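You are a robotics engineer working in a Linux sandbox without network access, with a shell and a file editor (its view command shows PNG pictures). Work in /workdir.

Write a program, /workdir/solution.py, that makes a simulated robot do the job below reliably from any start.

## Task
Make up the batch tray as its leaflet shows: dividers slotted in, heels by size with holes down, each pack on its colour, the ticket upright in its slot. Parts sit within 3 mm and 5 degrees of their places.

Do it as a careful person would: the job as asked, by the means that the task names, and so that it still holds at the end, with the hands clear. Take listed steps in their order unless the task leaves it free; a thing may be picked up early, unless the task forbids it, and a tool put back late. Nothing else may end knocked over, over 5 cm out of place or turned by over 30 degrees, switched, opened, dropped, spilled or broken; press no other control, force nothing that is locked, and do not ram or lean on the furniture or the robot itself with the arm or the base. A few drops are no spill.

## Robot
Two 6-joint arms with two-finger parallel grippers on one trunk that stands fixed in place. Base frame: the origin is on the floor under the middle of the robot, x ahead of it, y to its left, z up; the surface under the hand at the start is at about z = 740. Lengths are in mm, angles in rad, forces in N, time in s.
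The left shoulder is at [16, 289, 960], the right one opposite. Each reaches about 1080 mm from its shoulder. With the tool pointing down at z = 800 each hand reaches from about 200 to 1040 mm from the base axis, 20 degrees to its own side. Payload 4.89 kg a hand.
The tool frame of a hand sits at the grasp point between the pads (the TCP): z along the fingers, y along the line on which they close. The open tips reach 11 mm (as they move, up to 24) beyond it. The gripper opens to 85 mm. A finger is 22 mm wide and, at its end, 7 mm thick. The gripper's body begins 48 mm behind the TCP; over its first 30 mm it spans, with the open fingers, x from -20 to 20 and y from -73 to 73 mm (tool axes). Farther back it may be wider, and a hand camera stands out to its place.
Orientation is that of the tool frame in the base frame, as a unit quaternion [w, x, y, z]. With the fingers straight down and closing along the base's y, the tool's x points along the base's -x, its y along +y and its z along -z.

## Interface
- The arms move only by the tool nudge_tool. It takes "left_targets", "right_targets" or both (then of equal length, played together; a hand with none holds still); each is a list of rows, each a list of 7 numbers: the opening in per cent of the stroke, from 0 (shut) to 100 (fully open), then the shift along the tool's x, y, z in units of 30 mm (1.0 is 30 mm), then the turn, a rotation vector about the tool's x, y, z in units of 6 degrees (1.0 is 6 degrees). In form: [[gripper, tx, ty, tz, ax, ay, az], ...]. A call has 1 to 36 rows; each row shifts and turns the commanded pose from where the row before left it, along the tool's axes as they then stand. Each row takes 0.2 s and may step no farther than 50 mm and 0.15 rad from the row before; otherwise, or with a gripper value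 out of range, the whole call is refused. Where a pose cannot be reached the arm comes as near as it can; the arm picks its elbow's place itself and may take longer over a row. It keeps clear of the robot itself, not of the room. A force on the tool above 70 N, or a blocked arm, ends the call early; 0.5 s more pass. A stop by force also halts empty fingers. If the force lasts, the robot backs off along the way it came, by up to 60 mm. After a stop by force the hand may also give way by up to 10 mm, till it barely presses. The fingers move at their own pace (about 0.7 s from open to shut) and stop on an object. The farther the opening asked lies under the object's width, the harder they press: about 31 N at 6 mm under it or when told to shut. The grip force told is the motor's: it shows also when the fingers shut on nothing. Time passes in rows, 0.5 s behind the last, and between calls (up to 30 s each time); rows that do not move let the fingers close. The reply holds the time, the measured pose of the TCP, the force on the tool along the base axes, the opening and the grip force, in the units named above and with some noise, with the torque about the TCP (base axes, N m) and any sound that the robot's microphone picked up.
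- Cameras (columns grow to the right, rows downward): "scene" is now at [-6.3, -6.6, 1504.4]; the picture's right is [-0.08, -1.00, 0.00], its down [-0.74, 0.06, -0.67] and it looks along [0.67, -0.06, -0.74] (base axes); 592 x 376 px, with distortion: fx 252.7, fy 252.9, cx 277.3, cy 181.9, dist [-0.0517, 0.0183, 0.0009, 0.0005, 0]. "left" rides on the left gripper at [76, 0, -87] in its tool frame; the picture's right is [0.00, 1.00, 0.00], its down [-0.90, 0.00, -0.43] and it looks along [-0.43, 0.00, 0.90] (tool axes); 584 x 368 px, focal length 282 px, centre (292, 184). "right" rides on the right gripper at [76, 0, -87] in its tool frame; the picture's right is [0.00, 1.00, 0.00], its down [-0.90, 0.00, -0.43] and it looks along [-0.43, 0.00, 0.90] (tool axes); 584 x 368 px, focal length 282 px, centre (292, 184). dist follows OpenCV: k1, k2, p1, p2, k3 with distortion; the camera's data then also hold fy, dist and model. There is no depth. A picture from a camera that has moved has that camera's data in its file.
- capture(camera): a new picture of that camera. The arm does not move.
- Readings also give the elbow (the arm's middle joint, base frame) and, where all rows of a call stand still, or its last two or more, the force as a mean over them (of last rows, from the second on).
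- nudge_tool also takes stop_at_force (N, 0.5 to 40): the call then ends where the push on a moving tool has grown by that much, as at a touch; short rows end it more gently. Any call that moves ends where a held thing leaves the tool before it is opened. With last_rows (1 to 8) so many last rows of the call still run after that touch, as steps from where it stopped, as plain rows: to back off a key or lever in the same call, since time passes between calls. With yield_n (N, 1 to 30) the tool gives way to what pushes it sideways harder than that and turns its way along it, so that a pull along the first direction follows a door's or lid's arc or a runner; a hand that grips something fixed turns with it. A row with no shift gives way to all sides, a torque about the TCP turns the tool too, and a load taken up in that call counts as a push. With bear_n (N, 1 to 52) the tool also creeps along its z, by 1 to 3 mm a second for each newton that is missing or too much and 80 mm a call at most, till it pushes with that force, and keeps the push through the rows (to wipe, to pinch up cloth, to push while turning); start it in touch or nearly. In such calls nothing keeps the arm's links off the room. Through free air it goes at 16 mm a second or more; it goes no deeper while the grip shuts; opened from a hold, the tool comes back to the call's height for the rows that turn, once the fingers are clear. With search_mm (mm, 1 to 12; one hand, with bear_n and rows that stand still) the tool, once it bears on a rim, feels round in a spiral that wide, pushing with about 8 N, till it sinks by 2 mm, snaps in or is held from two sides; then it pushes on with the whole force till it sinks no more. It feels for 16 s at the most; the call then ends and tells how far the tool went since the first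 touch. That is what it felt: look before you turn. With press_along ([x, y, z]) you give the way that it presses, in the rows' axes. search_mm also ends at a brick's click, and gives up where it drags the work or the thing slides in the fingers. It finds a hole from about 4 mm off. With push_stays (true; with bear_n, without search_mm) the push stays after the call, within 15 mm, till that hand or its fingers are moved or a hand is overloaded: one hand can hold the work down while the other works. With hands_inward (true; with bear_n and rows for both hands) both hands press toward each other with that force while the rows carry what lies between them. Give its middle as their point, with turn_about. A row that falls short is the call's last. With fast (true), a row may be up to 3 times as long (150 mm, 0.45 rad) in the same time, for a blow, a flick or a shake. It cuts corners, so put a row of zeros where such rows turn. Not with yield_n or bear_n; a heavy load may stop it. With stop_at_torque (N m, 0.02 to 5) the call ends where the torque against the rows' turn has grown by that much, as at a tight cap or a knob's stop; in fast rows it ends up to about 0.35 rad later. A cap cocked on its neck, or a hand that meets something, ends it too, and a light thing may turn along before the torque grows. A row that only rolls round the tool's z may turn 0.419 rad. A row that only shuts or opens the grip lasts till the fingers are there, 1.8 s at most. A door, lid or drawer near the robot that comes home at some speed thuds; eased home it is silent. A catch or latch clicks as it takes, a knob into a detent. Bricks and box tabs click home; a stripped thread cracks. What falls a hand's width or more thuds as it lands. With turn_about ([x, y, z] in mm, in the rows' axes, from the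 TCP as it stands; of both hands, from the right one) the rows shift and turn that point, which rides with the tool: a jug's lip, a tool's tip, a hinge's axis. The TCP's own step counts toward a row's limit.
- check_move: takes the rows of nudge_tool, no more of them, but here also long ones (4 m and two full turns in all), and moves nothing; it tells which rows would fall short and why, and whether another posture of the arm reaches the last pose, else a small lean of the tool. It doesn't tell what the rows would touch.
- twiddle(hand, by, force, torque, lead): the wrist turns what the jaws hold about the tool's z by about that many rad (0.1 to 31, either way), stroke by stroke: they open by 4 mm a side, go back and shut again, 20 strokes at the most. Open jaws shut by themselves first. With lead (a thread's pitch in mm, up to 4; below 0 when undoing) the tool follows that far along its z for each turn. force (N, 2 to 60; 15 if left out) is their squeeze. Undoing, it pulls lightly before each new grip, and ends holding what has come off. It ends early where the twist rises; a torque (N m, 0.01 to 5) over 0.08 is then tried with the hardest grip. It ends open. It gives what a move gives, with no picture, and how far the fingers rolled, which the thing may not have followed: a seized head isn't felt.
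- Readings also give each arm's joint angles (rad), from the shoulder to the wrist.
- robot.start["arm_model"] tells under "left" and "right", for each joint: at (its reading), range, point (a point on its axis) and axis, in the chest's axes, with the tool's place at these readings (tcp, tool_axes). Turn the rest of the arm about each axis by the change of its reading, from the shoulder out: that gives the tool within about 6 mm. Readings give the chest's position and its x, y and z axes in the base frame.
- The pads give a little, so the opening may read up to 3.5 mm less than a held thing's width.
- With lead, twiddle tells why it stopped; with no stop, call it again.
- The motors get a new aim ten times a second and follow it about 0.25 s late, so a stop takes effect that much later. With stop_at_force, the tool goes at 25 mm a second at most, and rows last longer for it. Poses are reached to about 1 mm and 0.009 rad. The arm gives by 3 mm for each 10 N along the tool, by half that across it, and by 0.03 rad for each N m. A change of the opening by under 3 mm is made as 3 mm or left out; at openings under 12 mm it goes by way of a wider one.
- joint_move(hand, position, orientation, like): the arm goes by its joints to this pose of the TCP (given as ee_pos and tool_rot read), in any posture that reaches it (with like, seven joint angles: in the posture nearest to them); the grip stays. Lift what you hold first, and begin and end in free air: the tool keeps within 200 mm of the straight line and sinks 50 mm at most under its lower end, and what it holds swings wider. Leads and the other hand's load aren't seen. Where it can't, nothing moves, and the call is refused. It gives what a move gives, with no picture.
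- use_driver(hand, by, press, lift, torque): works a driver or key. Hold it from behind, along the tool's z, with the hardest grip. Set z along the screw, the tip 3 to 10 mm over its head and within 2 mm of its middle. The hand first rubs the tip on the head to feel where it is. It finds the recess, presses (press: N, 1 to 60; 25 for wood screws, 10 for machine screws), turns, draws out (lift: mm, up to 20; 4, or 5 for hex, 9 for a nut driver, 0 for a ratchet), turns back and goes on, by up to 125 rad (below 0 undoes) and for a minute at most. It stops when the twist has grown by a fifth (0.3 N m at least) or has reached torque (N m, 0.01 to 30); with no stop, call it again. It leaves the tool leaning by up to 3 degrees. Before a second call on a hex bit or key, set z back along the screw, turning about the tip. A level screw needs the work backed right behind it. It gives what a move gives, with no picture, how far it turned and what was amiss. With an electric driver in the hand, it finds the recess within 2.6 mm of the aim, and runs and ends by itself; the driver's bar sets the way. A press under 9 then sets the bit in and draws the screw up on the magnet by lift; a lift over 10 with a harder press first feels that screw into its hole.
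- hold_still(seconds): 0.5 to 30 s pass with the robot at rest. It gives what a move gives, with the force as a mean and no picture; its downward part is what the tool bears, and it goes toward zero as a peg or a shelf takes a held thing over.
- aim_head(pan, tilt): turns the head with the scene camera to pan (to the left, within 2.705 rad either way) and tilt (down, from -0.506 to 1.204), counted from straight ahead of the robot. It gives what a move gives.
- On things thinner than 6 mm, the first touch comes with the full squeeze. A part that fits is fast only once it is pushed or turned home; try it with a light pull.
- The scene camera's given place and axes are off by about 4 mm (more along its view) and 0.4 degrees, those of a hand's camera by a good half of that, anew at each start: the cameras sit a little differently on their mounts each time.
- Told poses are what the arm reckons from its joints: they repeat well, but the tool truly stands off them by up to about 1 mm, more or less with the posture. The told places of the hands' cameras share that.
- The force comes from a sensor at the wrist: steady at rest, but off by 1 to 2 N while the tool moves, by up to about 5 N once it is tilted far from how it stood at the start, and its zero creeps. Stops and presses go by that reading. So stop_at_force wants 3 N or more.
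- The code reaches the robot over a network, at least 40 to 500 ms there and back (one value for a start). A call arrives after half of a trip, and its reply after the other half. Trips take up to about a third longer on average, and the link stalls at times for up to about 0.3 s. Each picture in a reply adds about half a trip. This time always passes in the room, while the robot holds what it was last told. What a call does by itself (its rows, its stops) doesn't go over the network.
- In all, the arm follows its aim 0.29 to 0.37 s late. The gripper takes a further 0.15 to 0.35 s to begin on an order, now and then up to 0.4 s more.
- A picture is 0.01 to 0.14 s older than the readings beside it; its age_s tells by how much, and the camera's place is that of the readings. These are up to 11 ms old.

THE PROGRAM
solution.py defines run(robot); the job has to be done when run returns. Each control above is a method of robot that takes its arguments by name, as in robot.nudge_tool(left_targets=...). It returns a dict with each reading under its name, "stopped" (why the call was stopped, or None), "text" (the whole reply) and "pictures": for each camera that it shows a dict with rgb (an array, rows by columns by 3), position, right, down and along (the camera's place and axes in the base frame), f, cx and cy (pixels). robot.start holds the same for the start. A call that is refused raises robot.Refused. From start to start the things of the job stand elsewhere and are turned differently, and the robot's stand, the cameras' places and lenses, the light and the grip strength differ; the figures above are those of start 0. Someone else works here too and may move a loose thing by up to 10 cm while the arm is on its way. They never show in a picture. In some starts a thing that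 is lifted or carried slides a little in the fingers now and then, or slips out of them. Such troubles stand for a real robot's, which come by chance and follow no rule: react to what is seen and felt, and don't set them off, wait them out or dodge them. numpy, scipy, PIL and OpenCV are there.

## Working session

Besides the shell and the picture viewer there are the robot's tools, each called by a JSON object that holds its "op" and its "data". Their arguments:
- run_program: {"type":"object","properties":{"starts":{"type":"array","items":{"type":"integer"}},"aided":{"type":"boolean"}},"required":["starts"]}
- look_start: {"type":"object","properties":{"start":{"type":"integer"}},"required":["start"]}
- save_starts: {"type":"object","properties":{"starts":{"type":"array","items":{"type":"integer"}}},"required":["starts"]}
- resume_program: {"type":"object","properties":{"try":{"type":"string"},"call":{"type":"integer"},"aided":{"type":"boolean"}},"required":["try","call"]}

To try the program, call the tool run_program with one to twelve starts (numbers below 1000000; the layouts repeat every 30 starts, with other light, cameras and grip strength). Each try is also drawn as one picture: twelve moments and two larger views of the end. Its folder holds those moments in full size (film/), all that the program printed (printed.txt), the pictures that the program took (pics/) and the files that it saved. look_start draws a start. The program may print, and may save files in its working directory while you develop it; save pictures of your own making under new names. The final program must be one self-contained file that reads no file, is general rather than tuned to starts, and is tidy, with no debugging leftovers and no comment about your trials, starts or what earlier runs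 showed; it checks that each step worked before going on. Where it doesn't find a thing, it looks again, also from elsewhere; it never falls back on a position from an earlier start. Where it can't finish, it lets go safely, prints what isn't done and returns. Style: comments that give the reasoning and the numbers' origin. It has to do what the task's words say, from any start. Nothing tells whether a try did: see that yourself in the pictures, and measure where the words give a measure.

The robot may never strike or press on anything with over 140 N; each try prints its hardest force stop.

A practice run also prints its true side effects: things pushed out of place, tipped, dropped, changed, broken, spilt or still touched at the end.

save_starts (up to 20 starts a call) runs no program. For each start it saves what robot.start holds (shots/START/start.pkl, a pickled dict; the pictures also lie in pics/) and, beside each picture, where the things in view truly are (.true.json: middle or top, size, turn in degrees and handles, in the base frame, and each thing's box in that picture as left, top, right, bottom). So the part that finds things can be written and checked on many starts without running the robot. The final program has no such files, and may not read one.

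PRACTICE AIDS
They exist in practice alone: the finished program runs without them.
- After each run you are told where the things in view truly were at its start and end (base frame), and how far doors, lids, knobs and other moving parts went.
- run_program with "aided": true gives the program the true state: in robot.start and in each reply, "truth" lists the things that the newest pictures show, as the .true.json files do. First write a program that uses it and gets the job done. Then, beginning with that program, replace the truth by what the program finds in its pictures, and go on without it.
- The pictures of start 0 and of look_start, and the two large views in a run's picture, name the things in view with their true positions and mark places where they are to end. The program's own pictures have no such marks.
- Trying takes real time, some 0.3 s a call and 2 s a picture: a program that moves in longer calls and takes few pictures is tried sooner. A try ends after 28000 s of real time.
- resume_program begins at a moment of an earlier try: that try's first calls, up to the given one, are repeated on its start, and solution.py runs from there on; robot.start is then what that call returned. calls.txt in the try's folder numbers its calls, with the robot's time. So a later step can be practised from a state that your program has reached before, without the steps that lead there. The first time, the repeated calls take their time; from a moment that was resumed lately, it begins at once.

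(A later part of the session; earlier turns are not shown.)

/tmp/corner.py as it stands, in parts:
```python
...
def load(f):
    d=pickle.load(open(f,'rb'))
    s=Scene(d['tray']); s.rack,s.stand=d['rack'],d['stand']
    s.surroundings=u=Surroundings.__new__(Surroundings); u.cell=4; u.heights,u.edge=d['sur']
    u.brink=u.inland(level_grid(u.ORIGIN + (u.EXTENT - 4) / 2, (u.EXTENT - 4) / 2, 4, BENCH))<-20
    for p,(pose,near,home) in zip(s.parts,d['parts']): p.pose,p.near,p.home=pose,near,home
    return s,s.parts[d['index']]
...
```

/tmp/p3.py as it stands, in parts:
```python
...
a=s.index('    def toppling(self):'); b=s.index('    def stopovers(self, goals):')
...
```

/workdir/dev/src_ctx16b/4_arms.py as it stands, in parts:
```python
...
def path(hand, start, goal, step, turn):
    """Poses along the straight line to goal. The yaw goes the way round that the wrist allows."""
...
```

```bash
cd /workdir && cat > /tmp/miss.py <<'EOF'
import json,glob,sys,numpy as np,os
for st in (3070,3074):
    print(st)
    for f in sorted(glob.glob(f'runs/085_start{st}/pics/*.json'))[3:]:
        d=json.load(open(f)); n=int(os.path.basename(f)[:3])
        if 85<n<175:
            p=np.array(d['position']); a=np.array(d['along']); q=p+a*(750-p[2])/a[2]
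            print('  ',os.path.basename(f)[:-5],q[:2].round(),round(p[2]))
EOF
python3 /tmp/miss.py
```

```text
3070
   091_left [700.  20.] 913
   101_left [714.  20.] 940
   104_left [766. 174.] 940
   111_left [698. -61.] 913
   122_left [713. -61.] 939
   124_left [786. 299.] 933
   131_left [776.  57.] 913
   138_left [775.  42.] 944
   141_right [ 869. -448.] 935
   148_right [775. -28.] 914
   155_right [777. -43.] 947
   158_left [634. 317.] 934
   165_left [697.  57.] 912
   172_left [697.  43.] 945
   174_left [695.  43.] 934
3074
   094_left [643. 122.] 940
   096_left [743. 302.] 941
   103_left [632.  40.] 912
   114_left [644.  39.] 940
   117_right [ 810. -381.] 935
   127_right [ 817. -442.] 1022
   129_right [ 865. -379.] 1021
   131_right [ 816. -318.] 1021
   134_right [ 713. -404.] 935
   141_right [705. 163.] 914
   147_right [707. 179.] 946
   151_left [640. 477.] 948
   158_left [707.  65.] 928
   164_left [707.  92.] 960
   167_left [710.  60.] 935
```

```bash
cd /workdir && cat > /tmp/miss2.py <<'EOF'
import json,glob,sys,numpy as np,os,cv2
rows=[]
for st in (3070,3071,3073,3074,3077):
    L=[]
    for f in sorted(glob.glob(f'runs/085_start{st}/pics/*.json'))[3:]:
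        d=json.load(open(f)); n=int(os.path.basename(f)[:3])
        p=np.array(d['position']); a=np.array(d['along']); q=p+a*(750-p[2])/a[2]; L.append((n,f,q[:2],p[2]))
    for i in range(1,len(L)-4):
        if L[i][0]>100 and L[i][3]<965 and all(990<L[i+k][3]<1030 for k in (1,2,3)) and 8<=L[i+1][0]-L[i][0]<=12:
            print(st,L[i][0],L[i][2].round(),'->',L[i+4][0],L[i+4][2].round(),round(np.linalg.norm(L[i][2]-L[i+4][2])))
            rows.append(np.hstack([cv2.resize(cv2.imread(L[k][1][:-4]+'png'),None,fx=.55,fy=.55) for k in (i,i+2,i+4)]))
cv2.imwrite('/tmp/miss.png',np.vstack(rows[:6]))
EOF
python3 /tmp/miss2.py
```

```text
3070 186 [ 581. -392.] -> 201 [ 620. -419.] 47
3071 223 [ 535. -431.] -> 238 [ 621. -419.] 87
3073 217 [ 693. -513.] -> 232 [ 650. -522.] 44
3074 117 [ 810. -381.] -> 134 [ 713. -404.] 100
3077 192 [ 705. -356.] -> 208 [ 690. -278.] 80
3077 236 [ 637. -443.] -> 250 [ 585. -334.] 121
```

View /tmp/miss.png

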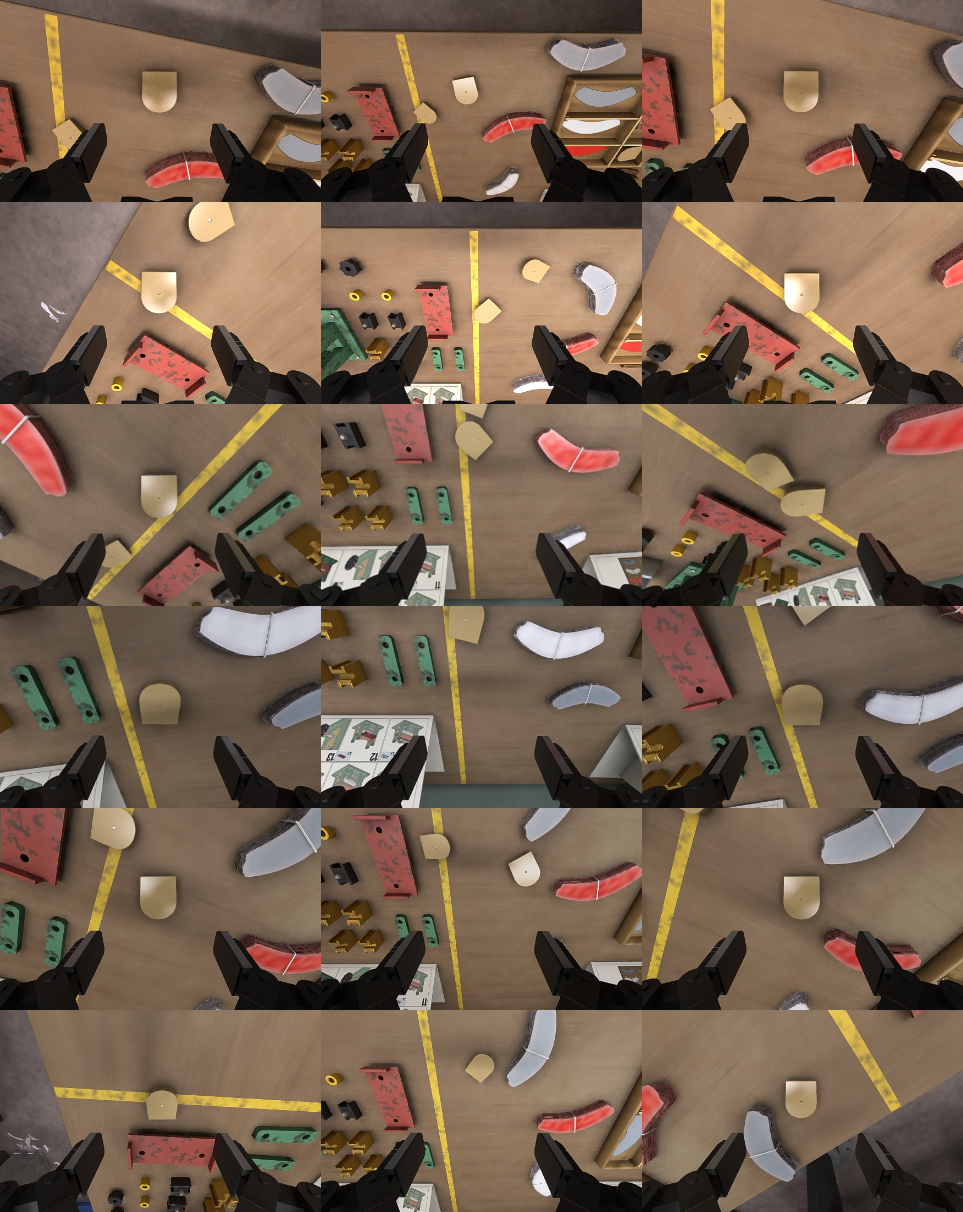

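```bash
cd /workdir && cmp solution.py runs/085_start3079/solution.py && echo same-as-tested; python3 - <<'EOF'
import ast,re,collections,tokenize,io
s=open('/workdir/solution.py').read(); t=ast.parse(s)
names=collections.Counter(tok.string for tok in tokenize.generate_tokens(io.StringIO(s).readline) if tok.type==tokenize.NAME)
defs=[n.name for n in ast.walk(t) if isinstance(n,(ast.FunctionDef,ast.ClassDef))]+[x.id for n in t.body if isinstance(n,ast.Assign) for x in ast.walk(n) if isinstance(x,ast.Name) and isinstance(x.ctx,ast.Store)]
print('unused:',[d for d in defs if names[d]<2])
print('imports:',[ast.unparse(n) for n in ast.walk(t) if isinstance(n,(ast.Import,ast.ImportFrom))])
print([l.strip() for l in s.splitlines() if 'print(' in l and 'footprint' not in l])
EOF
grep -nEi '(#|""").*\b(trial|trials|earlier run|start [0-9]|starts? of|debug|todo|aided|practice)\b' solution.py; awk 'length>135{print NR": "length}' solution.py; ls runs/085_start3078/pics/*.png | tail -3
```

```text
same-as-tested
unused: ['run', '__str__']
imports: ['import collections', 'import contextlib', 'import copy', 'import functools', 'import itertools', 'import cv2', 'import numpy as np', 'from scipy import ndimage', 'from scipy.spatial import ConvexHull', 'from scipy.spatial.transform import Rotation']
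['print(f"The {part.kind} did not go in.")', 'print(f"Trying again, as {trouble}.")', 'print("The tray is made up, and every part was seen in its place.")', 'print(f"Stopped, as {trouble}. Not done: {undone or \'the last inspection\'}.")']
1381: 137
runs/085_start3078/pics/362_right.png
runs/085_start3078/pics/364_right.png
runs/085_start3078/pics/367_right.png
```

```bash
cd /workdir && python3 - <<'EOF'
import glob,cv2,numpy as np
T=[]
for st in range(3070,3080):
    f=sorted(glob.glob(f'runs/085_start{st}/pics/*.png'))[-2]
    im=cv2.imread(f)[10:290,90:494].copy(); cv2.putText(im,str(st),(4,18),0,.6,(0,255,255),2); T.append(im)
T+= [0*T[0]]*2
cv2.imwrite('/tmp/ends.png',np.vstack([np.hstack(T[i:i+4]) for i in (0,4,8)]))
EOF
```

```text
(no output)
```

View /tmp/ends.png

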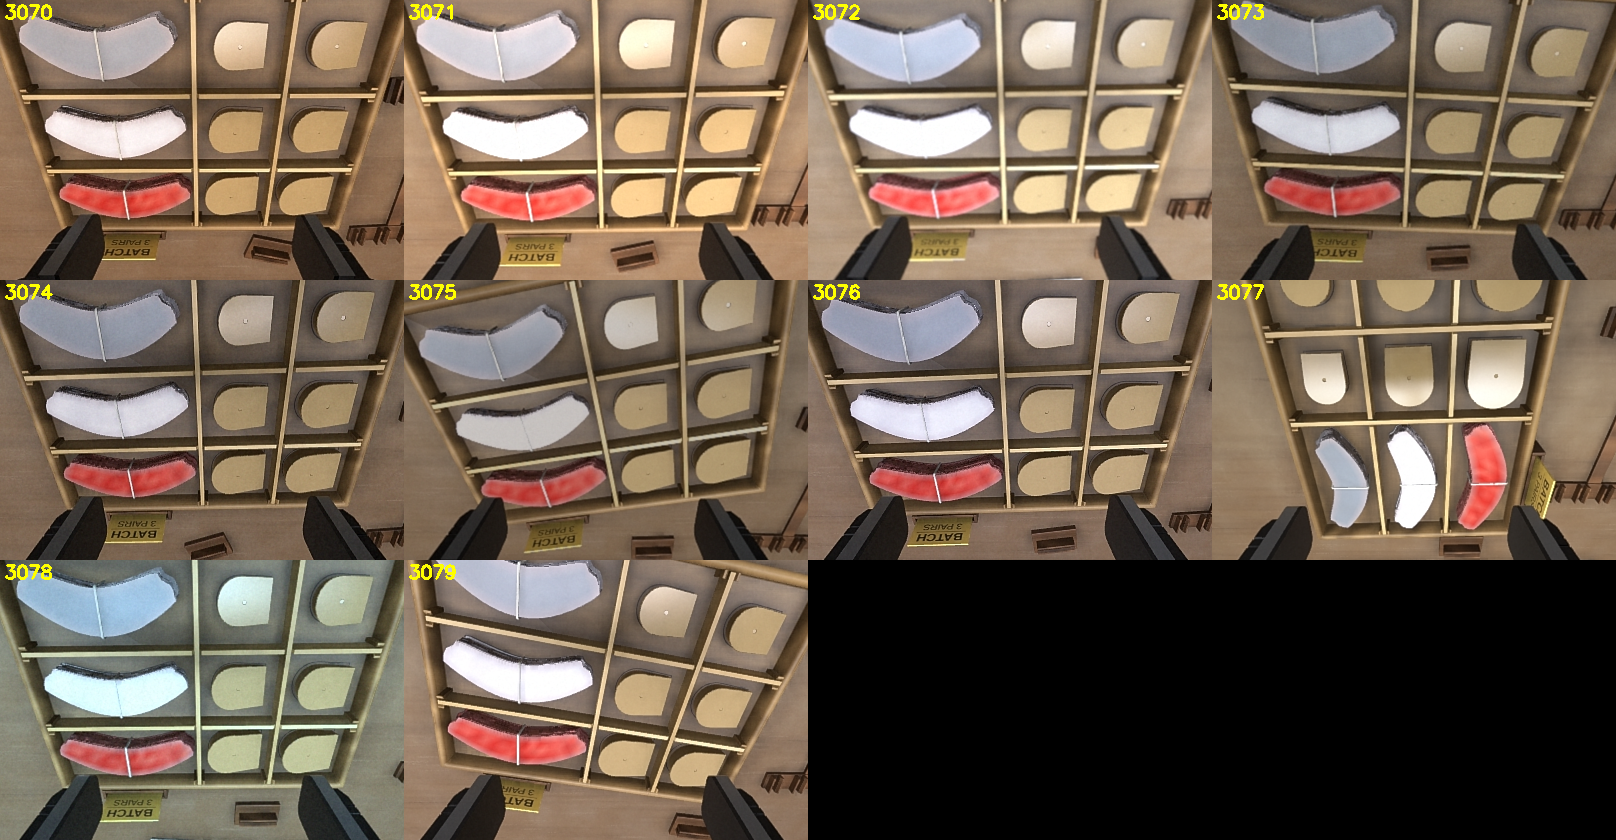

